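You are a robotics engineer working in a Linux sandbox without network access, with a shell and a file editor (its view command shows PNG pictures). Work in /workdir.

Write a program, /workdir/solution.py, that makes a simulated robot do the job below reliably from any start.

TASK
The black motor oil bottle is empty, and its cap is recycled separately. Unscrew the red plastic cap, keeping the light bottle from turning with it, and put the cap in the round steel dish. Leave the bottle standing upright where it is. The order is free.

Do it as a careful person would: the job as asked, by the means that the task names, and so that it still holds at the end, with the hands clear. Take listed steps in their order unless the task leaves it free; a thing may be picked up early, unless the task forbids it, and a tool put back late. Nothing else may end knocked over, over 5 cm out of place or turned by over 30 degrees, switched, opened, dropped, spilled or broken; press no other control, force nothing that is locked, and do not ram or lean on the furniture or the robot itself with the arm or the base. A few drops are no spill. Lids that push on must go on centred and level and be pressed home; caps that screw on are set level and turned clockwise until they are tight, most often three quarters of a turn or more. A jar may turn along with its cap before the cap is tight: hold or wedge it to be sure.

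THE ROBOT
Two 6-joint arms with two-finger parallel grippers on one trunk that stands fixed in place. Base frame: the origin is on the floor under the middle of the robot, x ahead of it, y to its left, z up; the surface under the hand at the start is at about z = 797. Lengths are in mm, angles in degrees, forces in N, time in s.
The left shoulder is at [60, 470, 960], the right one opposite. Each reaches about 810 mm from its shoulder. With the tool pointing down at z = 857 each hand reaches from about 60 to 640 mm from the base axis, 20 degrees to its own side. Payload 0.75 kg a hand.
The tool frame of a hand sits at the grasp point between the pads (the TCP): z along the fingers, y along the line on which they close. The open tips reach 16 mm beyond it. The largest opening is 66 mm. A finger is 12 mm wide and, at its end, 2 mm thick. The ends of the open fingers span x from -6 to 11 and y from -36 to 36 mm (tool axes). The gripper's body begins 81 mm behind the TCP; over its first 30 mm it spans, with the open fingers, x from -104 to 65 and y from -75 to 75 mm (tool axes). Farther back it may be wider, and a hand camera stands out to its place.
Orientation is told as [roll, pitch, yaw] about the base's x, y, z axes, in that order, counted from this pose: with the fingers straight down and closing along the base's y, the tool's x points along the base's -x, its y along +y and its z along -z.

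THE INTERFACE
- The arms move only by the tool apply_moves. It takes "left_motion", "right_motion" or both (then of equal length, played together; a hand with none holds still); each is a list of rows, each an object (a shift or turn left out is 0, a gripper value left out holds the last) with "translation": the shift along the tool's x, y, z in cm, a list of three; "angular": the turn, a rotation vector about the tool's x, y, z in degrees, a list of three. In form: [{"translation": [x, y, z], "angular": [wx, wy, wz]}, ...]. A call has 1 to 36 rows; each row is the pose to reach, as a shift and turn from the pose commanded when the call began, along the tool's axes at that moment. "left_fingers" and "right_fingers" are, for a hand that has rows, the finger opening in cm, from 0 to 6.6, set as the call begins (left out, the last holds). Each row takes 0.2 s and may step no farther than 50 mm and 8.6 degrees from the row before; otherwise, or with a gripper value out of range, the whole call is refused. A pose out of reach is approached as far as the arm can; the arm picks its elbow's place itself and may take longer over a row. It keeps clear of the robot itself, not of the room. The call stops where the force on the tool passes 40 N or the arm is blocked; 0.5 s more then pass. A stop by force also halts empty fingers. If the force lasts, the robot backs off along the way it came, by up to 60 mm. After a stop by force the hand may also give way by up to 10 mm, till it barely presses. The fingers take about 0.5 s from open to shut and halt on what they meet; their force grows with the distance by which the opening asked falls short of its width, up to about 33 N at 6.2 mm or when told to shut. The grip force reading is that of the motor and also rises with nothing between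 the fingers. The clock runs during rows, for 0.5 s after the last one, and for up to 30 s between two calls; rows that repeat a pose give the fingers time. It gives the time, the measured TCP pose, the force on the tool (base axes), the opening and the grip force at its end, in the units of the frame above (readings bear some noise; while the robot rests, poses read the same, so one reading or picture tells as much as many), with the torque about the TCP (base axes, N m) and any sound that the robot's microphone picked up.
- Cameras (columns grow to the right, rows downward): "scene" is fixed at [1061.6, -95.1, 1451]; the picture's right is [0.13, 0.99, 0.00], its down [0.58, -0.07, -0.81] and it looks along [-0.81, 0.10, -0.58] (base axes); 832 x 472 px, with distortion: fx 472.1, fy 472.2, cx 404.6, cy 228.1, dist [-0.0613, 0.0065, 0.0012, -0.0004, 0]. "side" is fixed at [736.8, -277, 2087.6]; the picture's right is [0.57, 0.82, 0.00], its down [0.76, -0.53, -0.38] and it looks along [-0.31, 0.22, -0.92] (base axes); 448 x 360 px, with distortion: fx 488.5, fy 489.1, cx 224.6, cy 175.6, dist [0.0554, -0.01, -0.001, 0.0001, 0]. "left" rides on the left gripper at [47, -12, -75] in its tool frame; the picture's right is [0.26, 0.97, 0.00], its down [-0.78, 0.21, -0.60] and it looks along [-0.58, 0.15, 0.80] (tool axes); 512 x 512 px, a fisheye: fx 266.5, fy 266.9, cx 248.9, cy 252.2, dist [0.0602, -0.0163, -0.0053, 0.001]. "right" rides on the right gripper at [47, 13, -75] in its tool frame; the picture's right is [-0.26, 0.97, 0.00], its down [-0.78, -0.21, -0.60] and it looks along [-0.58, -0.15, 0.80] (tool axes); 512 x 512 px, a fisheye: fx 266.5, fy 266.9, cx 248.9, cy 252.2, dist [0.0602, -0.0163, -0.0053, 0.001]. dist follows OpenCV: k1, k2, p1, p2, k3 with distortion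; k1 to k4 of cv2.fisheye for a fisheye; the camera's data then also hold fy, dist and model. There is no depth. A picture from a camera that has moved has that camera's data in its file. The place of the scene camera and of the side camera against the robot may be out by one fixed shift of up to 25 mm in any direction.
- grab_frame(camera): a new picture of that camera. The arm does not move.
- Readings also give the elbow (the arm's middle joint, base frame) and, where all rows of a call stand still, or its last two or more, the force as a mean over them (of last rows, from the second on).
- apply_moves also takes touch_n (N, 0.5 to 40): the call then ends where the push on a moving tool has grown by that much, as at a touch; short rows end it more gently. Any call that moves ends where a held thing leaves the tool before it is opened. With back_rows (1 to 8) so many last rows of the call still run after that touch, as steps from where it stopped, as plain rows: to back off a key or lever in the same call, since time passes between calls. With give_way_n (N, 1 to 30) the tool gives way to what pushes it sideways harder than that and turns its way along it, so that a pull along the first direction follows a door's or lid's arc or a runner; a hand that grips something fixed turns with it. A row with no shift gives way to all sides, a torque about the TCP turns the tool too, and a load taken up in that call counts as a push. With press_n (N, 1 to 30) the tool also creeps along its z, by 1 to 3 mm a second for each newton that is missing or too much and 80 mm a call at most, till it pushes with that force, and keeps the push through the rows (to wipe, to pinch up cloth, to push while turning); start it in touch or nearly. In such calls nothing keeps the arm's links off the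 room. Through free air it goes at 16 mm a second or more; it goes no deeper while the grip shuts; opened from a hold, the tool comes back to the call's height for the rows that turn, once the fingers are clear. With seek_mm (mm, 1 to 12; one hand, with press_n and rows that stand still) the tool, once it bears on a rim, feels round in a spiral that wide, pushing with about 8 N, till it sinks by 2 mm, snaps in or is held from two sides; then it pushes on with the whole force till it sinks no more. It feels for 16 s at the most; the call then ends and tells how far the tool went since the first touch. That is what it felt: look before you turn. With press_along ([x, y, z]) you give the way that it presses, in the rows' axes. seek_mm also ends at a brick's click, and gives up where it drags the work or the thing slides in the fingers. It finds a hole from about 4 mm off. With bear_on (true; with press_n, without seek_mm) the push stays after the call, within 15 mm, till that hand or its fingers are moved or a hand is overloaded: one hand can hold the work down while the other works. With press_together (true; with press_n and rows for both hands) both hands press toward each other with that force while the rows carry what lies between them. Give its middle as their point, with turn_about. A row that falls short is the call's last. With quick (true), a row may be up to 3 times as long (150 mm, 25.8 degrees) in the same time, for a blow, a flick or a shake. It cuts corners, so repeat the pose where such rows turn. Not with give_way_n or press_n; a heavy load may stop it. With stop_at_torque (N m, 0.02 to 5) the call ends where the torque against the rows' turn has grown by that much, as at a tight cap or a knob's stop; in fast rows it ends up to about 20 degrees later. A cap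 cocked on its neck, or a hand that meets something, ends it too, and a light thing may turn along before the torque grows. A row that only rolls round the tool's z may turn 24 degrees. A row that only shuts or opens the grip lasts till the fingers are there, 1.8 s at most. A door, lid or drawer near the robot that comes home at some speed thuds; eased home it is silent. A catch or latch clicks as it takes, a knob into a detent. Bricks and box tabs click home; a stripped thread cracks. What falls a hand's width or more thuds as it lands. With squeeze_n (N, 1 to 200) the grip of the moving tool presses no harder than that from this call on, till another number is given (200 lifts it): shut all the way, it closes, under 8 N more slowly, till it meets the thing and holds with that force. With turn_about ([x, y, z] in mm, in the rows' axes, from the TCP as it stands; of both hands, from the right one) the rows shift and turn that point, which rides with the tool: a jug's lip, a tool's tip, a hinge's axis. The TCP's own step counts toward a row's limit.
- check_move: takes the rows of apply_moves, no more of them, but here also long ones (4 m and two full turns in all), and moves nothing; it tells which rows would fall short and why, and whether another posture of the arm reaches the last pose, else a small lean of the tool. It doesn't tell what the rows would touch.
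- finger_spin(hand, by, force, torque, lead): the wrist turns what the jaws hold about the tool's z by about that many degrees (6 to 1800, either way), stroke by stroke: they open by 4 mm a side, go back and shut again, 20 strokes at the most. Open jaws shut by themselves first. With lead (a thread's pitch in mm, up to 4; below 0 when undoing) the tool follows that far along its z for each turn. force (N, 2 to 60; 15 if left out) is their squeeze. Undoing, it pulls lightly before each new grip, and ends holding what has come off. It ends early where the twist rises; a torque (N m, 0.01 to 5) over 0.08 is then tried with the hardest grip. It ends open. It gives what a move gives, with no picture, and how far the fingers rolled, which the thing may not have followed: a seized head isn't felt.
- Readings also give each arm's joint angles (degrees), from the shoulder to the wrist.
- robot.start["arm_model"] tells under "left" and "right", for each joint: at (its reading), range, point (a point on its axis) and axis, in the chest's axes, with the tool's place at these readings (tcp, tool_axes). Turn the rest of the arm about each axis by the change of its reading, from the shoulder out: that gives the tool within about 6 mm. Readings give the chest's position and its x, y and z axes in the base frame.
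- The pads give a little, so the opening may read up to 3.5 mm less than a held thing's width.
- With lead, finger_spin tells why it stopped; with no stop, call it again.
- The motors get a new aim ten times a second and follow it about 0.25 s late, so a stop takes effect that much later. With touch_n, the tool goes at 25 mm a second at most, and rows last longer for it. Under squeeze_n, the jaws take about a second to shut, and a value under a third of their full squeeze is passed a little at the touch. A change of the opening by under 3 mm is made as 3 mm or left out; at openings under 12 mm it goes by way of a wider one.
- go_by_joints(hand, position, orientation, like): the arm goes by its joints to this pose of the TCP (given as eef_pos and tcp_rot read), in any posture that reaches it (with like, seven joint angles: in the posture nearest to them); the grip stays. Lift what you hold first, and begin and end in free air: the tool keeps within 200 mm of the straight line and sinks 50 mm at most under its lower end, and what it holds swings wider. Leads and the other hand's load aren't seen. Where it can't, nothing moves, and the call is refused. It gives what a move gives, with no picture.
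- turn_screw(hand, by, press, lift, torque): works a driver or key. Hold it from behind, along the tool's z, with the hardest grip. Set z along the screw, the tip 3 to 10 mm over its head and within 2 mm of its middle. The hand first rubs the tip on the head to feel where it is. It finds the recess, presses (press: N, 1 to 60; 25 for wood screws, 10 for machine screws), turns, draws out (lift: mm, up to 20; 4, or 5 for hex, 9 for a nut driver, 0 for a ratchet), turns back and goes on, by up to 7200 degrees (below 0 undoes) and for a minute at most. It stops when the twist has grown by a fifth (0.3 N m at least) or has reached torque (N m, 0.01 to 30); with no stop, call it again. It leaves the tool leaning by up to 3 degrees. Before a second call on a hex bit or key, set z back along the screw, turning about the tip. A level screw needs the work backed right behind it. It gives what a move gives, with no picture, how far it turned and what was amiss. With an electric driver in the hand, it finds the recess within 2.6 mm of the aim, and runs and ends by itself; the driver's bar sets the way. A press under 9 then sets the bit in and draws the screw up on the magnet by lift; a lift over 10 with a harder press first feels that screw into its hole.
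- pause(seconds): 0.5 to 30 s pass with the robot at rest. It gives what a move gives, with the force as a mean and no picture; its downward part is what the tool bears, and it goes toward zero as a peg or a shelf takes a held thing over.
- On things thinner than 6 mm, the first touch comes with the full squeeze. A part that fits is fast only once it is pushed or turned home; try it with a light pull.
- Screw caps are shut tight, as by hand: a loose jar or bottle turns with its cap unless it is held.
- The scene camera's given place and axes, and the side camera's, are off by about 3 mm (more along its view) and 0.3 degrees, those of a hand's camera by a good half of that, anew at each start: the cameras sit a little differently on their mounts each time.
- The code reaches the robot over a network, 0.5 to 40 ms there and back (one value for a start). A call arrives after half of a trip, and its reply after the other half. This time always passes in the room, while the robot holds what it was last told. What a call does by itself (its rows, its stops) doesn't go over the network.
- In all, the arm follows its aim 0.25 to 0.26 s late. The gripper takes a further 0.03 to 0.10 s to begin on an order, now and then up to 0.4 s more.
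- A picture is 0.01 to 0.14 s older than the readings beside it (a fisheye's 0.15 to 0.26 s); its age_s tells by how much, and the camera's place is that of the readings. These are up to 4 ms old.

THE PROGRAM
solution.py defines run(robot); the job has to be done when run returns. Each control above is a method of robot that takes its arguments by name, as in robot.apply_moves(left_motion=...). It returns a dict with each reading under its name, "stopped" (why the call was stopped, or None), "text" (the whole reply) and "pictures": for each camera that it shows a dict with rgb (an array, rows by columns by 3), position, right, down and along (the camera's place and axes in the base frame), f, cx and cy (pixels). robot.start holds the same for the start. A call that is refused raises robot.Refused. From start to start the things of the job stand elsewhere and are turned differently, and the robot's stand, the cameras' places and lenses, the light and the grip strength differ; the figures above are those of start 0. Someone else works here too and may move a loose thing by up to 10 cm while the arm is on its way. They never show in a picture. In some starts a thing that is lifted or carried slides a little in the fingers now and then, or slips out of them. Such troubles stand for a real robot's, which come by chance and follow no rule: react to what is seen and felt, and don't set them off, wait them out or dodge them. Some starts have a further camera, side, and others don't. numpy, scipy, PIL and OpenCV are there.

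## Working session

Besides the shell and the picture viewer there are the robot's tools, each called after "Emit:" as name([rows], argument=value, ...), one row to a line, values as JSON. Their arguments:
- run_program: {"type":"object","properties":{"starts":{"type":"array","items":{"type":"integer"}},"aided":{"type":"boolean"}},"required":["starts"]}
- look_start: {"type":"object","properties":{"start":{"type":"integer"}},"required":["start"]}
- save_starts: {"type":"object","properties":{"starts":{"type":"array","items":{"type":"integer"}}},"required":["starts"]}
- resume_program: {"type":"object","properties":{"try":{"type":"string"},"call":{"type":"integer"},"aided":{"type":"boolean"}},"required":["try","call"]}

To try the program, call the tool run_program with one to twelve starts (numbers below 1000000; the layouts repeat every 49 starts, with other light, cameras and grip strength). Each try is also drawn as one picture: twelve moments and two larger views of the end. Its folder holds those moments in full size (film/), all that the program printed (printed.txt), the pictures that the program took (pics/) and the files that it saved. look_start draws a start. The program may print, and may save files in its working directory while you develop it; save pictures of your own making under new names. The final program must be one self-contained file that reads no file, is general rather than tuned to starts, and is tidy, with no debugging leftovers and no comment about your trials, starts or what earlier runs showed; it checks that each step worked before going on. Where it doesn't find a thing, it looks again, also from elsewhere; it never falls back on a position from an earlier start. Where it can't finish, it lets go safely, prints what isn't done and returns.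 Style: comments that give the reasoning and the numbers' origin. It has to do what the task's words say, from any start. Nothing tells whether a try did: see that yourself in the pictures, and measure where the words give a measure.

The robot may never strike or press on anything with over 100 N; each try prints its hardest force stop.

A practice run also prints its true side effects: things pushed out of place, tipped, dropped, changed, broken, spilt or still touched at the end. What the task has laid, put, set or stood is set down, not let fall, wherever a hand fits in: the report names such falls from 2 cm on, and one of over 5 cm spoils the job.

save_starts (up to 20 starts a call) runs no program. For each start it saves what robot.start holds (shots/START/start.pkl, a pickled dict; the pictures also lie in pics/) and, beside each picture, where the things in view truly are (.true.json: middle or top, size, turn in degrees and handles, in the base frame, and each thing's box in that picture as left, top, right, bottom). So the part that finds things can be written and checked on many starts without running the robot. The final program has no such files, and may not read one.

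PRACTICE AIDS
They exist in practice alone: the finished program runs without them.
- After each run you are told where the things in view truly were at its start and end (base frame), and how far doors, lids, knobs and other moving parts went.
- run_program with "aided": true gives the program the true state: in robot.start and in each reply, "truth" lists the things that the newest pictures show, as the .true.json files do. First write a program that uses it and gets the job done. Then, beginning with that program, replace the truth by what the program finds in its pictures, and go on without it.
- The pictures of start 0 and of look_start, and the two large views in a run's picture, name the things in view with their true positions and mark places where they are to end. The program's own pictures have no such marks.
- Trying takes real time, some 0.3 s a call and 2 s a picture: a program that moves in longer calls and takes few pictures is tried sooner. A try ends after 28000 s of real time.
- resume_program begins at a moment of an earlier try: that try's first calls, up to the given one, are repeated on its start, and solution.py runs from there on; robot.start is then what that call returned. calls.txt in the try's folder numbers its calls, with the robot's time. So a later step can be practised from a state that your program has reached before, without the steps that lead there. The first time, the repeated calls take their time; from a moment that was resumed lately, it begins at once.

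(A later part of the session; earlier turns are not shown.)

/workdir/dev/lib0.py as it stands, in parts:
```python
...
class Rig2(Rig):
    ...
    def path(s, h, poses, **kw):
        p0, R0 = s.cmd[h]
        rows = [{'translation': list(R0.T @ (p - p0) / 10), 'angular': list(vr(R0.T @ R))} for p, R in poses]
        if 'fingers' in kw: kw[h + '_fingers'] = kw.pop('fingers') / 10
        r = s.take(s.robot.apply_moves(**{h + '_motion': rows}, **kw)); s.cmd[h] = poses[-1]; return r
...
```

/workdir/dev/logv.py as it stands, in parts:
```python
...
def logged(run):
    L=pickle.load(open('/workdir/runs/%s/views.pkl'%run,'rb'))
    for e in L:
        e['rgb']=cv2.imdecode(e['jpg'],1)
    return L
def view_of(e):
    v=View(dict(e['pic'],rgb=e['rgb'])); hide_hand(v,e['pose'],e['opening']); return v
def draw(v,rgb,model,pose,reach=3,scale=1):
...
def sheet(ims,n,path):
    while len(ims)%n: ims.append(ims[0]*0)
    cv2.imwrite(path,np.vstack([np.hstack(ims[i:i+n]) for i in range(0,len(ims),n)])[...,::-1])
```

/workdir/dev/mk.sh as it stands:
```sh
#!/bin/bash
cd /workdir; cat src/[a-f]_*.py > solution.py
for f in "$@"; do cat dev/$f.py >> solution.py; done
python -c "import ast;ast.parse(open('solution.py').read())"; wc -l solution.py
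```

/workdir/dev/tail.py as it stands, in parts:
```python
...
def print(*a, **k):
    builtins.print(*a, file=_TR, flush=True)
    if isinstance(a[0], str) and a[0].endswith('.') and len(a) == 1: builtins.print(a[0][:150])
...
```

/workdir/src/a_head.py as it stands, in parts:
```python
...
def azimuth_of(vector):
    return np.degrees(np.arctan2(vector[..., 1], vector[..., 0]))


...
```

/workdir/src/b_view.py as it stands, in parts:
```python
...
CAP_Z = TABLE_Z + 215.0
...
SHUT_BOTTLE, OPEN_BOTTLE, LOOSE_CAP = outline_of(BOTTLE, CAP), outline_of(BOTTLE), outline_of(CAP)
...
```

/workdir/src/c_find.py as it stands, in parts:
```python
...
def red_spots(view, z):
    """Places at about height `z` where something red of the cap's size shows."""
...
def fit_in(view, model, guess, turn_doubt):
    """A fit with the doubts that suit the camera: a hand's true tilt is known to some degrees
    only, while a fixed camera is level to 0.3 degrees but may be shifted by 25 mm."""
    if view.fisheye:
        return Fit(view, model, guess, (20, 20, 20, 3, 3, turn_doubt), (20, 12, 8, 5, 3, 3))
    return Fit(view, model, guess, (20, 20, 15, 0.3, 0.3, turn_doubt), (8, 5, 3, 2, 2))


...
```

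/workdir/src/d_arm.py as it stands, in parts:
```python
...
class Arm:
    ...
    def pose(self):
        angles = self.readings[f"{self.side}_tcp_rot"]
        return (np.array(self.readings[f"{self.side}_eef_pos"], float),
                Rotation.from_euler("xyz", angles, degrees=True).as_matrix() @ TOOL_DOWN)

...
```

```bash
cd /workdir && cat dev/tail.py dev/edit.py dev/logv.py && ls runs/014_start26 && cat runs/014_start26/printed.txt && head -50 runs/014_start26/trace.txt
```

```text
# ---- development trace ----
import functools, pickle, sys, traceback
np.set_printoptions(precision=1, suppress=True, linewidth=220)
_LOG = []
import builtins
_TR = open('trace.txt', 'w')
def print(*a, **k):
    builtins.print(*a, file=_TR, flush=True)
    if isinstance(a[0], str) and a[0].endswith('.') and len(a) == 1: builtins.print(a[0][:150])
_S = {}
def _truth(tag=''):
    job = _S['job']
    if 'truth' not in job.robot.start: return
    T = {t['name']: t for t in job.robot.grab_frame(camera='side')['truth']}
    print('      truth', tag, *['%s %s y%s t%s |' % (n[:3], T[n]['centre'], T[n].get('yaw'), T[n].get('tilt')) for n in ('motor oil bottle', 'lid', 'steel parts dish') if n in T])
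def _wrap(cls, name, after=None, before=None):
    f = getattr(cls, name)
    @functools.wraps(f)
    def g(self, *a, **k):
        if before: before(self, *a, **k)
        r = f(self, *a, **k)
        if after: after(self, r, *a, **k)
        return r
    setattr(cls, name, g)
def _rep(arm, r, tag):
    p, R = arm.pose
    if VERBOSE or r: print('  t%.0f %s %-6s at' % (arm.readings['time'], arm.side[0], tag), p, 'e', p - arm.goal[0], turn_of(R @ arm.goal[1].T), 'F %.0f' % length(np.array(arm.readings[arm.side + '_wrist_force'])), 'q4 %.0f' % arm.joints[2], 'w', arm.opening, 'o', _S['job'].room.other(arm).pose[0], r or '')
VERBOSE = True
_wrap(Job, '__init__', lambda s, r, *a: _S.update(job=s))
_wrap(Arm, 'follow', lambda s, r, *a, **k: _rep(s, r, 'follow'))
_wrap(Room, 'travel', lambda s, r, arm, q: _rep(arm, None, 'travel'))
_wrap(Arm, 'fingers', lambda s, r, w: (_rep(s, None, 'fing%d' % w), _truth()))
_wrap(Room, 'plan', lambda s, p: print('PLAN', p and ('%.0f' % p.cost, p.holder.side, np.array(p.hold), p.shift, p.stroke[0], float(p.stroke[1]))))
_wrap(Job, 'glance', lambda s, r, v: print('GLANCE t%.0f' % s.arms[0].readings['time'], r, s.room.bottle and (s.room.bottle[0], '%.0f' % s.room.bottle[1]), s.room.dish, s.loose_cap and s.loose_cap.pose[0]))
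_wrap(Job, 'release_bottle', lambda s, r: (print('RELEASED', s.bottle_stands), _truth()))
_wrap(Job, 'comes_off', lambda s, r, a, h: print('PULL', r))
_wrap(Job, 'set_down', None, lambda s, p, a, l: print('SETDOWN', p, 'az %.0f lean %.0f' % (a, l), 'held', s.carried.held[0]))
_wrap(Job, 'withdraw', lambda s, r: _truth('parked'))
_call = Arm.call
def _logged_call(arm, control, **k):
    r = _call(arm, control, **k)
    if r: print('  STOP', arm.side, control, r)
    snd = {k: v for k, v in arm.readings.items() if 'sound' in k}
    if 'microphone' in arm.readings['text'] or 'sound' in arm.readings['text']: print('  SOUND', [l for l in arm.readings['text'].splitlines() if 'sound' in l or 'microphone' in l])
    return r
Arm.call = _logged_call
def _view(arm):
    arm.call('pause', seconds=0.5)
    pic = arm.robot.grab_frame(camera=arm.side)['pictures'][arm.side]
    view = View(pic); hide_hand(view, arm.pose, arm.opening)
    _LOG.append(dict(side=arm.side, pic={k: v for k, v in pic.items() if k != 'rgb'}, jpg=cv2.imencode('.png', np.asarray(pic['rgb']))[1], pose=arm.pose, opening=arm.opening, t=arm.readings['time'], fits=[]))
    view.entry = _LOG[-1]
    return view
Arm.view = _view
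def _finder(name, model):
    f = globals()[name]
    def g(view, *a):
        r = f(view, *a)
        if hasattr(view, 'entry'):
            view.entry['fits'].append((name, a, r and (r.pose, r.share, r.cap_share, r.support)))
            print('   #%d %s' % (len(_LOG) - 1, name), r and (r.pose[0], 'yaw %.1f' % azimuth_of(r.pose[1][:, 0]), 'tilt', np.degrees(r.pose[1][:2, 2]), 's %.2f %.2f n %.0f' % (r.share, r.cap_share, r.support), 'lev', Sighting.of(r, [x for x in _S['job'].arms if x.side == view.entry['side']][0]).place))
        return r
    globals()[name] = g
for _n in ('find_bottle', 'find_dish', 'find_loose_cap'): _finder(_n, None)
_run = run
def run(robot):
    try: _run(robot)
    except Exception: traceback.print_exc(file=sys.stdout); traceback.print_exc(file=_TR)
    pickle.dump(_LOG, open('views.pkl', 'wb'))
def sub(f,a,b):
    f='/workdir/src/'+f
    s=open(f).read(); assert s.count(a)==1,(f,s.count(a),a); open(f,'w').write(s.replace(a,b))
import pickle,sys,cv2,numpy as np
sys.path.insert(0,'/workdir')
import glob
src=''.join(open(f).read() for f in sorted(glob.glob('/workdir/src/[a-f]_*.py')))
exec(src)
np.set_printoptions(precision=1,suppress=True,linewidth=200)
def logged(run):
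    L=pickle.load(open('/workdir/runs/%s/views.pkl'%run,'rb'))
    for e in L:
        e['rgb']=cv2.imdecode(e['jpg'],1)
    return L
def view_of(e):
    v=View(dict(e['pic'],rgb=e['rgb'])); hide_hand(v,e['pose'],e['opening']); return v
def draw(v,rgb,model,pose,reach=3,scale=1):
    im=cv2.resize(rgb,None,fx=scale,fy=scale,interpolation=cv2.INTER_CUBIC)
    im[cv2.resize(v.free,None,fx=scale,fy=scale)==0]//=2
    if pose is not None:
        pts,out,edges,st,oc=find_edges(v,pose,model,reach)
        pix=v.project(pose[0]+pts@pose[1].T)
        for p,e,s in zip(pix,edges,st):
            cv2.circle(im,tuple(((p+.5)*scale).astype(int)),1,(255,255,0),-1)
            if s>.3: cv2.circle(im,tuple(((e+.5)*scale).astype(int)),1,(0,255,0),-1)
    return im
def sheet(ims,n,path):
    while len(ims)%n: ims.append(ims[0]*0)
    cv2.imwrite(path,np.vstack([np.hstack(ims[i:i+n]) for i in range(0,len(ims),n)])[...,::-1])
calls.txt
film
film.png
pics
printed.txt
solution.py
trace.txt
views.pkl
The cap lies in the dish.
  t4 l travel at [ 287.2  407.9 1136.2] e [ 0.4 -1.3  0.3] [ 0.   0.  -0.1] F 15 q4 100 w 65.9 o [ 287.1 -207.7 1126.9] 
  t5 r travel at [ 287.6 -408.5 1136.3] e [0.8 0.7 0.4] [-0.2  0.3 -0.1] F 17 q4 100 w 65.9 o [ 287.   408.4 1135.5] 
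      truth parked mot [338.0, -52.0, 908.0] y-158.0 t0 | lid [338.0, -52.0, 1012.0] y-159.0 t0 | ste [675.0, -220.0, 818.0] y179.0 t0 |
GLANCE t5 on the bottle (array([ 327.7,  -48.2, 1012. ]), '21') [ 662.3 -216.   811. ] None
PLAN ('123', 'right', array([ 20.8,  75. , 118. ]), array([0., 0., 0.]), array([-115.2,  -40.2]), 40.0)
  t10 r travel at [ 219.9  -89.8 1073.7] e [-0.1 -0.8  0.7] [0.2 0.4 0. ] F 8 q4 107 w 65.9 o [ 286.6  408.6 1135.1] 
   #0 find_bottle (array([ 346.2,  -55.1, 1011.3]), 'yaw 23.9', 'tilt', array([-1.2,  2.9]), 's 0.82 0.97 n 120', 'lev', array([ 344.9,  -51.9, 1010.4]))
PLAN ('114', 'right', array([ 23.9,  75. , 118. ]), array([0., 0., 0.]), array([-98.9, -23.9]), 40.0)
  t14 r travel at [255.2 -91.  913.7] e [-0.5  0.4  1.1] [ 0.3  0.5 -0.1] F 7 q4 132 w 65.9 o [ 286.4  409.  1135.1] 
   #1 find_bottle (array([ 340.5,  -47.9, 1016.5]), 'yaw 21.0', 'tilt', array([-1.1,  3.1]), 's 0.76 0.78 n 98', 'lev', array([ 342.5,  -53.5, 1017.1]))
  t16 r follow at [279.3 -78.5 906.3] e [-1.  -1.1 -3.1] [-0.3  0.1  0.1] F 14 q4 126 w 65.9 o [ 286.3  409.1 1135.1] 
  t17 r follow at [279.9 -77.8 906.8] e [-0.4 -0.4 -2.6] [-0.3  0.1  0.1] F 8 q4 126 w 65.9 o [ 286.2  409.1 1135.1] 
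   #2 find_bottle (array([ 337.1,  -49.4, 1010.9]), 'yaw 20.0', 'tilt', array([-1.8,  3. ]), 's 0.68 0.72 n 72', 'lev', array([ 340.3,  -54.9, 1010.4]))
  t21 r follow at [314.  -63.7 892.6] e [0.  0.7 0.2] [0.2 0.1 0.1] F 14 q4 120 w 65.9 o [ 286.1  409.2 1135.2] 
  t22 r fing0  at [315.1 -63.6 892.4] e [ 1.1  0.8 -0. ] [ 0.2  0.1 -0. ] F 6 q4 120 w 53.7 o [ 286.   409.2 1135.2] 
      truth  mot [338.0, -51.0, 909.0] y-159.0 t0 | lid [338.0, -51.0, 1013.0] y-159.0 t0 | ste [675.0, -220.0, 818.0] y179.0 t0 |
  t25 l travel at [ 300.7  -30.9 1070.7] e [-0.7  1.8  0. ] [0.3 0.4 0. ] F 19 q4 66 w 65.9 o [315.3 -63.4 892.4] 
   #3 find_bottle (array([ 337.6,  -59.1, 1025.3]), 'yaw 17.5', 'tilt', array([-5.7, -1.4]), 's 0.81 0.94 n 103', 'lev', array([ 332.9,  -60.3, 1022.5]))
  t28 l follow at [ 312.2  -54.1 1049.8] e [-1.9 -2.2  0.7] [-0.2  0.  -0.1] F 23 q4 64 w 65.9 o [315.4 -63.3 892.4] 
  t29 l follow at [ 313.4  -52.4 1045.6] e [-0.7 -0.5 -3.5] [ 0.2  0.1 -0.1] F 25 q4 65 w 65.9 o [315.5 -63.2 892.4] 
   #4 find_bottle (array([ 332.7,  -60.9, 1025.8]), 'yaw 17.2', 'tilt', array([-5.7, -1.4]), 's 0.85 0.96 n 98', 'lev', array([ 330.7,  -61.4, 1024.2]))
  t32 l follow at [ 329.5  -59.2 1030.4] e [-0.   1.6  2.7] [-0.1 -0.1  0.3] F 21 q4 64 w 65.9 o [315.6 -63.1 892.4] 
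  t33 l follow at [ 330.   -61.6 1029. ] e [ 0.5 -0.8  1.3] [-0.4 -0.2  0. ] F 4 q4 64 w 65.9 o [315.6 -63.1 892.4] 
   #5 find_bottle (array([ 331.2,  -60.3, 1024. ]), 'yaw 17.2', 'tilt', array([-5.6, -1.6]), 's 0.80 0.94 n 85', 'lev', array([ 330.7,  -60.4, 1023.9]))
  t38 l follow at [ 331.7  -57.4 1027.7] e [0.8 1.7 0.3] [ 0.1 -0.1  0. ] F 24 q4 65 w 65.9 o [315.8 -63.1 892.4] 
   #6 find_bottle (array([ 336.5,  -53.7, 1004.9]), 'yaw 19.0', 'tilt', array([-5.1, -2.9]), 's 0.93 0.98 n 81', 'lev', array([ 334.4,  -54.9, 1004.4]))
  t40 l follow at [ 335.2  -55.7 1010.5] e [ 0.6 -2.1  2.5] [-0.1 -0.4 -0.2] F 8 q4 66 w 65.9 o [315.8 -63.1 892.4] 
  t41 l follow at [ 334.4  -52.5 1003.2] e [-0.2  1.1 -4.8] [0.5 0.2 0.1] F 23 q4 68 w 65.9 o [315.9 -63.1 892.4] 
  t43 l fing0  at [ 333.9  -52.8 1003.1] e [-0.7  0.8 -4.9] [ 0.3  0.1 -0. ] F 23 q4 68 w 38.3 o [316.5 -63.2 892.6] 
      truth  mot [340.0, -51.0, 909.0] y-159.0 t0 | lid [340.0, -51.0, 1013.0] y-159.0 t0 | ste [675.0, -220.0, 818.0] y179.0 t0 |
  t47 l follow at [ 328.1  -58.5 1023.7] e [-1.4  1.4 -3.7] [-0.2  0.7  0.3] F 25 q4 64 w 38.3 o [314.4 -60.7 893.5] 
  t48 l follow at [ 326.9  -57.4 1026.2] e [ -2.6   2.5 -14.2] [0.7 1.5 0.6] F 28 q4 63 w 38.3 o [314.  -59.1 895.4] 
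  t50 l follow at [ 327.4  -58.9 1024.3] e [-2.1  1.  -3.1] [0.  0.4 0.3] F 27 q4 64 w 38.3 o [314.4 -60.5 893.9] 
PULL False
  t51 l fing66 at [ 327.4  -58.7 1024.5] e [-2.1  1.2 -2.9] [0.2 0.3 0. ] F 21 q4 64 w 65.9 o [315.6 -61.7 893.3] 
      truth  mot [339.0, -49.0, 909.0] y-159.0 t0 | lid [339.0, -49.0, 1014.0] y-83.0 t0 | ste [675.0, -220.0, 818.0] y179.0 t0 |
   #7 find_bottle (array([ 330.5,  -59. , 1025.5]), 'yaw 16.2', 'tilt', array([-4.9, -1.8]), 's 0.79 0.90 n 89', 'lev', array([ 330.6,  -59. , 1025.2]))
  t56 l follow at [ 334.7  -51.6 1009.6] e [0.1 2.  1.6] [-0.1 -0.2  0.1] F 20 q4 68 w 65.9 o [315.7 -62.1 892.7] 
   #8 find_bottle (array([ 334.4,  -53.2, 1005.6]), 'yaw 19.8', 'tilt', array([-4.7, -3.4]), 's 0.92 0.99 n 100', 'lev', array([ 334. ,  -53.4, 1005.7]))
  t59 l follow at [ 334.2  -51.5 1008.6] e [-0.   0.6 -0.7] [-0.1 -0.1 -0.3] F 23 q4 67 w 65.9 o [315.7 -62.1 892.7] 
  t60 l fing0  at [ 334.3  -52.  1009.5] e [0.1 0.1 0.2] [ 0. -0.  0.] F 16 q4 67 w 38.3 o [316.3 -62.4 892.7] 
      truth  mot [340.0, -50.0, 909.0] y-159.0 t1 | lid [340.0, -50.0, 1014.0] y-83.0 t0 | ste [675.0, -220.0, 818.0] y179.0 t0 |
  t64 l follow at [ 329.3  -59.1 1029. ] e [-0.1 -0.6  0.2] [-0.3  0.3  0.5] F 23 q4 63 w 38.3 o [315.1 -61.  893. ] 
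  t66 l follow at [ 328.1  -57.5 1034.8] e [-1.3  1.  -7. ] [0.8 1.1 0.3] F 27 q4 61 w 38.3 o [314.6 -58.9 897.9] 
  t67 l follow at [ 329.1  -59.  1030. ] e [-0.3 -0.5  1.2] [-0.5  0.1  0. ] F 5 q4 63 w 38.3 o [315.  -61.3 893.5] 
PULL False
  t69 l fing66 at [ 328.6  -58.8 1030.1] e [-0.8 -0.3  1.3] [-0.5  0.2  0.2] F 7 q4 63 w 65.9 o [315.1 -61.5 893.2] 
      truth  mot [339.0, -49.0, 909.0] y-159.0 t1 | lid [340.0, -49.0, 1015.0] y-8.0 t1 | ste [675.0, -220.0, 818.0] y179.0 t0 |
   #9 find_bottle (array([ 331.9,  -58.3, 1026.2]), 'yaw 15.4', 'tilt', array([-4.1, -2.1]), 's 0.77 0.93 n 85', 'lev', array([ 331.6,  -58.4, 1025.9]))
  t74 l follow at [ 333.5  -52.6 1011.6] e [-0.7 -0.5  2.3] [-0.1 -0.1  0.1] F 17 q4 67 w 65.9 o [315.7 -61.6 892.7] 
```

```bash
cd /workdir && dev/mk.sh tail
```

```text
1435 solution.py
```

Emit:
run_program(starts=[49,50,51,52,53,54,55,56,57,58,59,60])

```text
start 49: the program ran to its end; ended at 163 s after 135 calls; force stops 0; side effects: none; picture: runs/015_start49/film.png
truly, at the start (base frame, mm): motor oil bottle middle [384.0, 64.0, 908.0], turned 136.0 degrees; lid middle [384.0, 64.0, 1012.0], turned 136.0 degrees; steel parts dish middle [578.0, -24.0, 818.0], turned -167.0 degrees; sponge middle [610.0, 130.0, 813.0]
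truly, at the end (base frame, mm): motor oil bottle middle [385.0, 62.0, 908.0], turned 136.0 degrees; lid middle [580.0, -24.0, 822.0], turned 21.0 degrees; steel parts dish middle [578.0, -24.0, 818.0], turned -167.0 degrees
truly, parts that move: lockout tail cap turns from 0 (shut) to 90 (open) degrees: 0 at the start, 0 to 0 on the way, 0 at the end
The cap lies in the dish.

start 50: the program ran to its end; ended at 166 s after 133 calls; force stops 0; side effects: none; picture: runs/015_start50/film.png
truly, at the start (base frame, mm): motor oil bottle middle [358.0, 149.0, 908.0], turned -73.0 degrees; lid middle [358.0, 149.0, 1012.0], turned -73.0 degrees; steel parts dish middle [601.0, -95.0, 818.0], turned -113.0 degrees; sponge middle [610.0, 180.0, 813.0]
truly, at the end (base frame, mm): motor oil bottle middle [360.0, 148.0, 909.0], turned -74.0 degrees; lid middle [598.0, -97.0, 822.0], turned -148.0 degrees; steel parts dish middle [601.0, -95.0, 818.0], turned -113.0 degrees
truly, parts that move: lockout tail cap turns from 0 (shut) to 90 (open) degrees: 0 at the start, 0 to 0 on the way, 0 at the end
The cap lies in the dish.

start 51: the program ran to its end; ended at 162 s after 132 calls; force stops 0; side effects: none; picture: runs/015_start51/film.png
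truly, at the start (base frame, mm): motor oil bottle middle [413.0, 87.0, 908.0], turned -175.0 degrees; lid middle [413.0, 87.0, 1012.0], turned -175.0 degrees; steel parts dish middle [598.0, -66.0, 818.0], turned 11.0 degrees
truly, at the end (base frame, mm): motor oil bottle middle [415.0, 84.0, 908.0], turned -176.0 degrees; lid middle [598.0, -65.0, 822.0], turned 107.0 degrees; steel parts dish middle [598.0, -66.0, 818.0], turned 11.0 degrees
truly, parts that move: lockout tail cap turns from 0 (shut) to 90 (open) degrees: 0 at the start, 0 to 0 on the way, 0 at the end
The cap lies in the dish.

start 52: the program ran to its end; ended at 139 s after 103 calls; force stops 0; side effects: none; picture: runs/015_start52/film.png
truly, at the start (base frame, mm): motor oil bottle middle [363.0, 43.0, 908.0], turned -174.0 degrees; lid middle [363.0, 43.0, 1012.0], turned -174.0 degrees; steel parts dish middle [576.0, -47.0, 818.0], turned 153.0 degrees
truly, at the end (base frame, mm): motor oil bottle middle [365.0, 38.0, 909.0], turned -174.0 degrees; lid middle [575.0, -46.0, 822.0], turned 71.0 degrees; steel parts dish middle [577.0, -47.0, 818.0], turned 153.0 degrees
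truly, parts that move: lockout tail cap turns from 0 (shut) to 90 (open) degrees: 0 at the start, 0 to 0 on the way, 0 at the end
The cap lies in the dish.

start 53: the program ran to its end; ended at 165 s after 133 calls; force stops 0; side effects: none; picture: runs/015_start53/film.png
truly, at the start (base frame, mm): motor oil bottle middle [376.0, 97.0, 908.0], turned 70.0 degrees; lid middle [376.0, 97.0, 1012.0], turned 70.0 degrees; steel parts dish middle [646.0, -95.0, 818.0], turned -23.0 degrees
truly, at the end (base frame, mm): motor oil bottle middle [380.0, 93.0, 909.0], turned 69.0 degrees; lid middle [644.0, -96.0, 822.0], turned -28.0 degrees; steel parts dish middle [648.0, -97.0, 818.0], turned -21.0 degrees
truly, parts that move: lockout tail cap turns from 0 (shut) to 90 (open) degrees: 0 at the start, 0 to 0 on the way, 0 at the end
The cap lies in the dish.

start 54: the program ran to its end; ended at 141 s after 110 calls; force stops 0; side effects: none; picture: runs/015_start54/film.png
truly, at the start (base frame, mm): motor oil bottle middle [283.0, 77.0, 908.0], turned -62.0 degrees; lid middle [283.0, 77.0, 1012.0], turned -62.0 degrees; steel parts dish middle [569.0, -44.0, 818.0], turned 159.0 degrees; sponge middle [610.0, 180.0, 813.0]
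truly, at the end (base frame, mm): motor oil bottle middle [284.0, 74.0, 908.0], turned -62.0 degrees; lid middle [568.0, -44.0, 822.0], turned -177.0 degrees; steel parts dish middle [569.0, -44.0, 818.0], turned 159.0 degrees
truly, parts that move: lockout tail cap turns from 0 (shut) to 90 (open) degrees: 0 at the start, 0 to 0 on the way, 0 at the end
The cap lies in the dish.

start 55: the program ran to its end; ended at 166 s after 125 calls; force stops 0; side effects: none; picture: runs/015_start55/film.png
truly, at the start (base frame, mm): motor oil bottle middle [270.0, 195.0, 908.0], turned -82.0 degrees; lid middle [270.0, 195.0, 1012.0], turned -83.0 degrees; steel parts dish middle [554.0, -156.0, 818.0], turned -9.0 degrees; sponge middle [610.0, 130.0, 813.0]
truly, at the end (base frame, mm): motor oil bottle middle [271.0, 199.0, 909.0], turned -83.0 degrees; lid middle [559.0, -156.0, 822.0], turned -175.0 degrees; steel parts dish middle [554.0, -156.0, 818.0], turned -9.0 degrees
truly, parts that move: lockout tail cap turns from 0 (shut) to 90 (open) degrees: 0 at the start, 0 to 0 on the way, 0 at the end
The cap lies in the dish.

start 56: the program ran to its end; ended at 164 s after 132 calls; force stops 0; side effects: none; picture: runs/015_start56/film.png
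truly, at the start (base frame, mm): motor oil bottle middle [441.0, 56.0, 908.0], turned 105.0 degrees; lid middle [441.0, 56.0, 1012.0], turned 105.0 degrees; steel parts dish middle [599.0, -105.0, 818.0], turned 59.0 degrees
truly, at the end (base frame, mm): motor oil bottle middle [442.0, 52.0, 909.0], turned 105.0 degrees; lid middle [597.0, -107.0, 822.0], turned 2.0 degrees; steel parts dish middle [599.0, -105.0, 818.0], turned 59.0 degrees
truly, parts that move: flashlight button slides from 0 (shut) to 2 (open) mm: -0 at the start, -0 to -0 on the way, -0 at the end; lockout tail cap turns from 0 (shut) to 90 (open) degrees: 0 at the start, 0 to 0 on the way, 0 at the end
The cap lies in the dish.

start 57: the program ran to its end; ended at 160 s after 116 calls; force stops 0; side effects: none; picture: runs/015_start57/film.png
truly, at the start (base frame, mm): motor oil bottle middle [496.0, 124.0, 908.0], turned -47.0 degrees; lid middle [496.0, 124.0, 1012.0], turned -47.0 degrees; steel parts dish middle [683.0, -101.0, 818.0], turned 172.0 degrees
truly, at the end (base frame, mm): motor oil bottle middle [498.0, 125.0, 908.0], turned -47.0 degrees; lid middle [675.0, -101.0, 822.0], turned -148.0 degrees; steel parts dish middle [683.0, -101.0, 818.0], turned 173.0 degrees
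truly, parts that move: lockout tail cap turns from 0 (shut) to 90 (open) degrees: 0 at the start, 0 to 0 on the way, 0 at the end
The cap lies in the dish.

start 58: the program ran to its end; ended at 165 s after 127 calls; force stops 0; side effects: none; picture: runs/015_start58/film.png
truly, at the start (base frame, mm): motor oil bottle middle [330.0, 78.0, 908.0], turned -49.0 degrees; lid middle [330.0, 78.0, 1012.0], turned -49.0 degrees; steel parts dish middle [590.0, -154.0, 818.0], turned -44.0 degrees; sponge middle [610.0, 80.0, 813.0]
truly, at the end (base frame, mm): motor oil bottle middle [333.0, 80.0, 908.0], turned -49.0 degrees; lid middle [592.0, -155.0, 822.0], turned -129.0 degrees; steel parts dish middle [589.0, -153.0, 818.0], turned -44.0 degrees
truly, parts that move: lockout tail cap turns from 0 (shut) to 90 (open) degrees: 0 at the start, 0 to 0 on the way, 0 at the end
The cap lies in the dish.

start 59: the program ran to its end; ended at 174 s after 125 calls; force stops 0; side effects: none; picture: runs/015_start59/film.png
truly, at the start (base frame, mm): motor oil bottle middle [419.0, 116.0, 908.0], turned 37.0 degrees; lid middle [419.0, 116.0, 1012.0], turned 37.0 degrees; steel parts dish middle [663.0, -133.0, 818.0], turned -148.0 degrees
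truly, at the end (base frame, mm): motor oil bottle middle [422.0, 116.0, 908.0], turned 38.0 degrees; lid middle [664.0, -129.0, 822.0], turned -49.0 degrees; steel parts dish middle [663.0, -133.0, 818.0], turned -148.0 degrees
truly, parts that move: lockout tail cap turns from 0 (shut) to 90 (open) degrees: 0 at the start, 0 to 0 on the way, 0 at the end
The cap lies in the dish.

start 60: the program ran to its end; ended at 174 s after 126 calls; force stops 0; side effects: none; picture: runs/015_start60/film.png
truly, at the start (base frame, mm): motor oil bottle middle [532.0, 203.0, 908.0], turned -87.0 degrees; lid middle [532.0, 203.0, 1012.0], turned -87.0 degrees; steel parts dish middle [607.0, -112.0, 818.0], turned 10.0 degrees
truly, at the end (base frame, mm): motor oil bottle middle [531.0, 201.0, 909.0], turned -87.0 degrees; lid middle [607.0, -114.0, 822.0], turned -174.0 degrees; steel parts dish middle [609.0, -113.0, 818.0], turned 10.0 degrees
truly, parts that move: flashlight button slides from 0 (shut) to 2 (open) mm: -0 at the start, -0 to -0 on the way, -0 at the end; lockout tail cap turns from 0 (shut) to 90 (open) degrees: 0 at the start, 0 to 0 on the way, 0 at the end
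Starting afresh: the bottle has been turned.
The cap lies in the dish.
```

```bash
cd /workdir && head -40 runs/015_start60/trace.txt | cut -c1-220
```

```text
  t1 l travel at [ 286.6  408.1 1136.9] e [-0.2 -1.1  1. ] [ 0.1 -0.2  0.2] F 13 q4 100 w 66.0 o [ 285.   -53.8 1125.3] 
  t5 r travel at [ 287.  -408.1 1136.5] e [0.2 1.1 0.6] [ 0.  0. -0.] F 13 q4 100 w 66.0 o [ 286.3  409.7 1135.9] 
GLANCE t5 on the bottle (array([ 538.5,  198.1, 1012. ]), '93') [ 612.  -111.7  811. ] None
PLAN ('249', 'left', array([272.7,  75. , 104. ]), array([-104.8, -146.3,    0. ]), array([26.9, 81.9]), 48.0)
  t9 l travel at [ 532.1  314.2 1071.5] e [-1.   1.  -1.5] [ 0.5 -0.  -0.1] F 19 q4 72 w 66.0 o [ 286.5 -408.7 1135.7] 
   #0 find_bottle (array([ 523.2,  197.2, 1002.4]), 'yaw 86.7', 'tilt', array([ 0.2, -2.6]), 's 0.84 0.91 n 111', 'lev', array([ 523.5,  194.2, 1007.7]))
PLAN ('235', 'left', array([266.7,  75. , 104. ]), array([-103. , -147.6,    0. ]), array([17.6, 92.6]), 48.0)
  t14 l travel at [528.7 292.5 926.5] e [-0.4  0.9 -0.1] [ 0.3 -0.   0. ] F 16 q4 86 w 66.0 o [ 286.2 -409.  1135.6] 
   #1 find_bottle (array([ 518.5,  200.2, 1007.2]), 'yaw -91.0', 'tilt', array([-1.8,  1.1]), 's 0.67 0.81 n 78', 'lev', array([ 521.1,  198.6, 1005.6]))
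  t17 l follow at [522.9 264.6 912.1] e [ 0.7 -0.6  0.1] [ 0.4  0.  -0.3] F 19 q4 91 w 66.0 o [ 286.2 -409.1 1135.6] 
   #2 find_bottle (array([ 519.2,  188. , 1015. ]), 'yaw 131.4', 'tilt', array([ 0.3, -7.4]), 's 0.48 0.58 n 48', 'lev', array([ 518.7,  201.8, 1024. ]))
Starting afresh: the bottle has been turned.
GLANCE t18 on the bottle (array([ 538.4,  198.1, 1012. ]), '93') [ 612.  -111.7  811. ] None
  t20 l follow at [521.4 295.6 918.6] e [-1.4 -0.5 -1.7] [ 0.2  0.3 -0.1] F 7 q4 91 w 66.0 o [ 286.  -409.2 1135.5] 
  t24 l travel at [ 287.3  409.5 1136.7] e [0.5 0.3 0.8] [ 0.  -0.2 -0.2] F 12 q4 100 w 66.0 o [ 285.9 -409.2 1135.6] 
GLANCE t24 on the bottle (array([ 538.3,  198.1, 1012. ]), '93') [ 612.  -111.7  811. ] None
PLAN ('249', 'left', array([272.7,  75. , 104. ]), array([-104.8, -146.4,    0. ]), array([26.9, 81.9]), 48.0)
  t28 l travel at [ 532.3  314.  1072. ] e [-0.5  0.9 -1. ] [0.4 0.3 0.1] F 18 q4 71 w 66.0 o [ 285.8 -409.4 1135.7] 
   #3 find_bottle (array([ 523.3,  197.3, 1002.5]), 'yaw 86.8', 'tilt', array([ 0.2, -2.6]), 's 0.84 0.92 n 111', 'lev', array([ 523.5,  194.4, 1007.7]))
PLAN ('235', 'left', array([266.8,  75. , 104. ]), array([-103. , -147.6,    0. ]), array([17.6, 92.6]), 48.0)
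  t33 l travel at [528.6 292.6 926.1] e [-0.4  0.8 -0.5] [ 0.2 -0.   0. ] F 16 q4 86 w 66.0 o [ 285.6 -409.5 1135.9] 
   #4 find_bottle (array([ 518.5,  199.7, 1007.3]), 'yaw -90.7', 'tilt', array([-1.9,  1. ]), 's 0.66 0.74 n 77', 'lev', array([ 521.1,  198.4, 1006. ]))
  t36 l follow at [521.2 264.8 913.2] e [-0.8 -0.2  0.8] [ 0.2  0.1 -0.1] F 19 q4 92 w 66.0 o [ 285.6 -409.5 1136. ] 
   #5 find_bottle (array([ 518.8,  196.5, 1007.2]), 'yaw -91.1', 'tilt', array([-2.1, -0. ]), 's 0.61 0.46 n 66', 'lev', array([ 522.3,  196.6, 1007.3]))
  t38 l follow at [523.5 262.8 912.6] e [-0.1 -0.4 -1. ] [0.2 0.1 0.3] F 8 q4 91 w 66.0 o [ 285.6 -409.5 1136. ] 
   #6 find_bottle (array([ 518.8,  195.3, 1007.9]), 'yaw 88.6', 'tilt', array([-2.1, -0.7]), 's 0.55 0.46 n 61', 'lev', array([ 522.3,  196.4, 1008.8]))
  t41 l follow at [523.5 224.6 903.7] e [ 0.5  0.2 -1.1] [ 0.1 -0.1  0. ] F 16 q4 90 w 66.0 o [ 285.4 -409.6 1136.2] 
  t43 l fing0  at [524.3 223.7 903.8] e [ 1.3 -0.7 -1. ] [0.1 0.2 0. ] F 15 q4 90 w 54.0 o [ 285.4 -409.6 1136.3] 
  t44 l follow at [522.8 224.2 913.7] e [-0.2 -0.2  0.9] [0.2 0.  0.1] F 18 q4 90 w 54.0 o [ 285.3 -409.6 1136.3] 
  t50 l follow at [418.8  77.7 914.7] e [-1.2  0.9  1.9] [-0.1 -0.2 -0.2] F 18 q4 105 w 54.0 o [ 285.2 -409.7 1136.5] 
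  t52 l follow at [418.1  77.5 906.7] e [-1.9  0.7  1.9] [0.1 0.  0. ] F 10 q4 105 w 54.0 o [ 285.2 -409.7 1136.5] 
  t55 r travel at [ 423.8   -9.1 1064.8] e [ 0.8 -0.9  1.3] [ 0.1 -0.3 -0.2] F 21 q4 66 w 66.0 o [418.1  77.3 906.6] 
   #7 find_bottle (array([ 425.8,   51.8, 1005.3]), 'yaw -86.7', 'tilt', array([-2.9,  0.9]), 's 0.82 0.96 n 88', 'lev', array([ 422.8,   52.7, 1006.3]))
  t58 r follow at [ 423.7   29.  1029.7] e [-0.2  0.1  0. ] [-0.2  0.   0.3] F 20 q4 62 w 66.0 o [418.2  77.3 906.5] 
   #8 find_bottle (array([ 423.8,   52.2, 1006.9]), 'yaw -86.6', 'tilt', array([-2.8,  0.8]), 's 0.87 0.98 n 84', 'lev', array([ 422.7,   52.5, 1007.3]))
  t61 r follow at [ 423.5   49.9 1010.1] e [ 0.7 -1.1 -0.5] [-0.1  0.2 -0.1] F 22 q4 59 w 66.0 o [418.2  77.3 906.4] 
   #9 find_bottle (array([ 422.6,   52.7, 1007.4]), 'yaw -86.4', 'tilt', array([-2.8,  0.7]), 's 0.87 0.99 n 72', 'lev', array([ 422.4,   52.7, 1007.5]))
  t66 r follow at [ 418.2   52.9 1011.6] e [-2.8  0.6  0.8] [ 0.5  0.3 -0. ] F 22 q4 60 w 66.0 o [418.2  77.3 906.4] 
   #10 find_bottle (array([ 413.8,   62.5, 1015.6]), 'yaw -83.6', 'tilt', array([-2.2,  0.5]), 's 0.87 0.98 n 74', 'lev', array([ 414. ,   62.4, 1015.9]))
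  t68 r follow at [ 412.    61.8 1018. ] e [-0.6 -0.2 -1.2] [0.  0.1 0. ] F 24 q4 55 w 66.0 o [418.3  77.3 906.3] 
```

View /workdir/runs/015_start60/film.png

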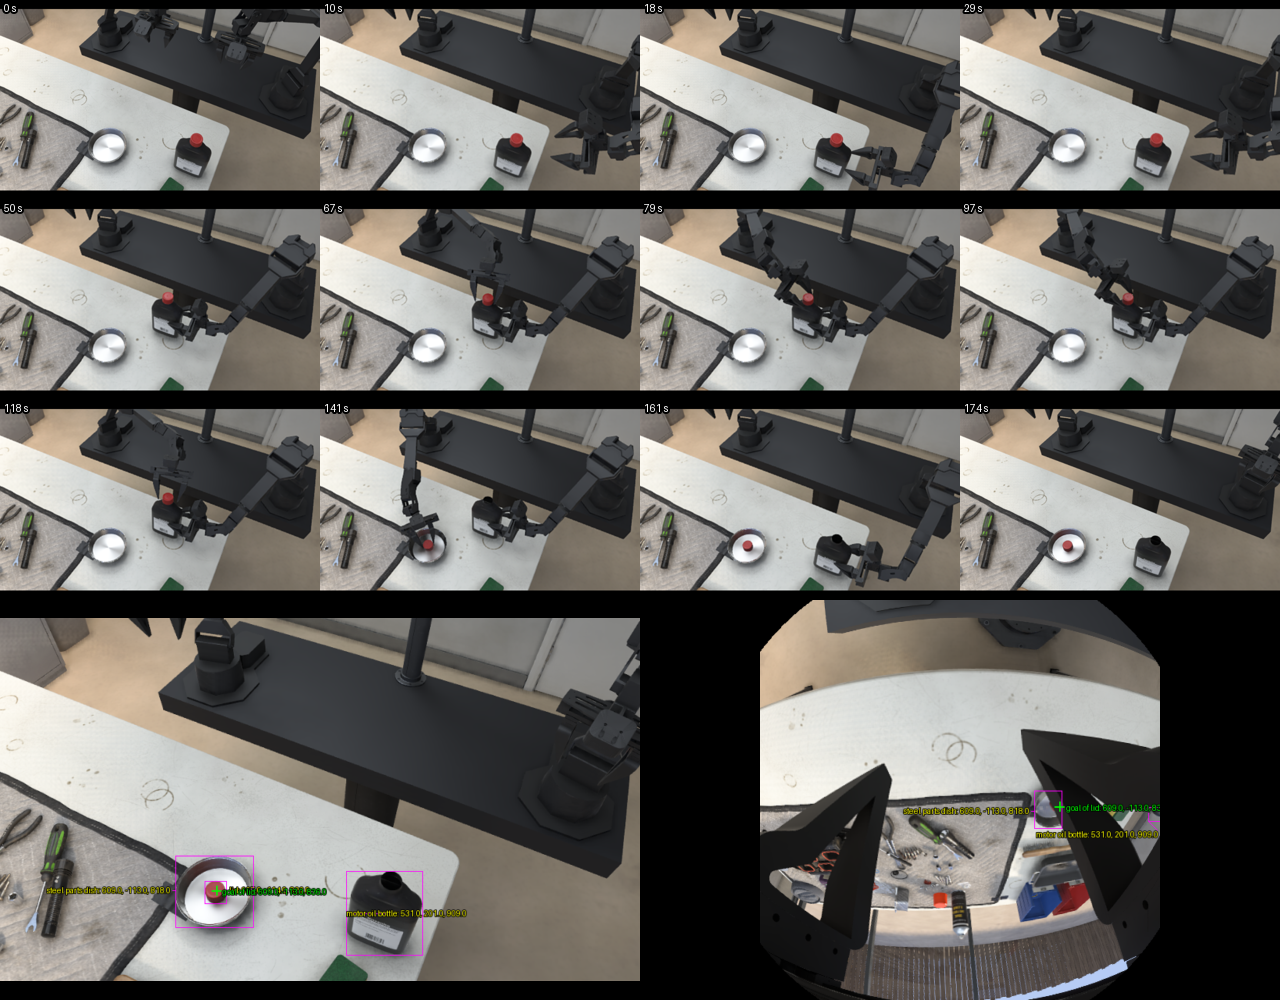

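```bash
cd /workdir && mkdir -p /tmp/v && cat > /tmp/v/s.py <<'E'
import sys; sys.path.insert(0,'/workdir/dev')
from logv import *
L=logged('015_start60')
ims=[]
for i in (1,2,5,6):
    e=L[i]; v=view_of(e); name,a,r=e['fits'][0]
    ims.append(draw(v,e['rgb'],SHUT_BOTTLE,r[0],3,1))
for i in (1,2,5,6):
    e=L[i]; v=view_of(e); name,a,r=e['fits'][0]
    f=fit_in(v,SHUT_BOTTLE,a[0],15); print(i,f.pose[0],azimuth_of(f.pose[1][:,0]),f.share,f.cap_share, len(red_spots(v,CAP_Z)))
    ims.append(e['rgb'])
sheet(ims,4,'/tmp/v/a.png')
E
python /tmp/v/s.py; cat dev/t_relog.py
```

```text
1 [ 518.6  200.3 1007. ] -90.98210059518955 0.6729357144475436 0.8103619950988286 1
2 [ 518.7  196.1 1007. ] -91.3451392086826 0.613643395713877 0.3997232887025754 1
5 [ 518.8  196.5 1007.2] -91.14364378282372 0.6090886138219074 0.4568937180021368 1
6 [ 518.8  196.4 1006.8] -91.57620161959308 0.6038458566555231 0.4264513507554339 1
# refits all logged bottle sightings with the present finder and lists those that differ
exec(open('/workdir/dev/logv.py').read())
import os,time
for run in sys.argv[1:]:
    run=os.path.basename(run); L=logged(run); sh=[]; t=time.time()
    for i,e in enumerate(L):
        for name,a,r in e['fits']:
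            if name!='find_bottle' or not a: continue
            f=find_bottle(view_of(e),*a)
            sh.append(f.share if f else 0)
            if (f is None)!=(r is None) or (f and length(f.pose[0]-r[0][0])>2.5):
                print(' ',run,i,r and (r[0][0],'%.2f'%r[1]),'->',f and (f.pose[0],'%.2f'%f.share))
    print(run,'shares',np.sort(sh)[:4]*100,'%.2fs'%((time.time()-t)/max(len(sh),1)))
```

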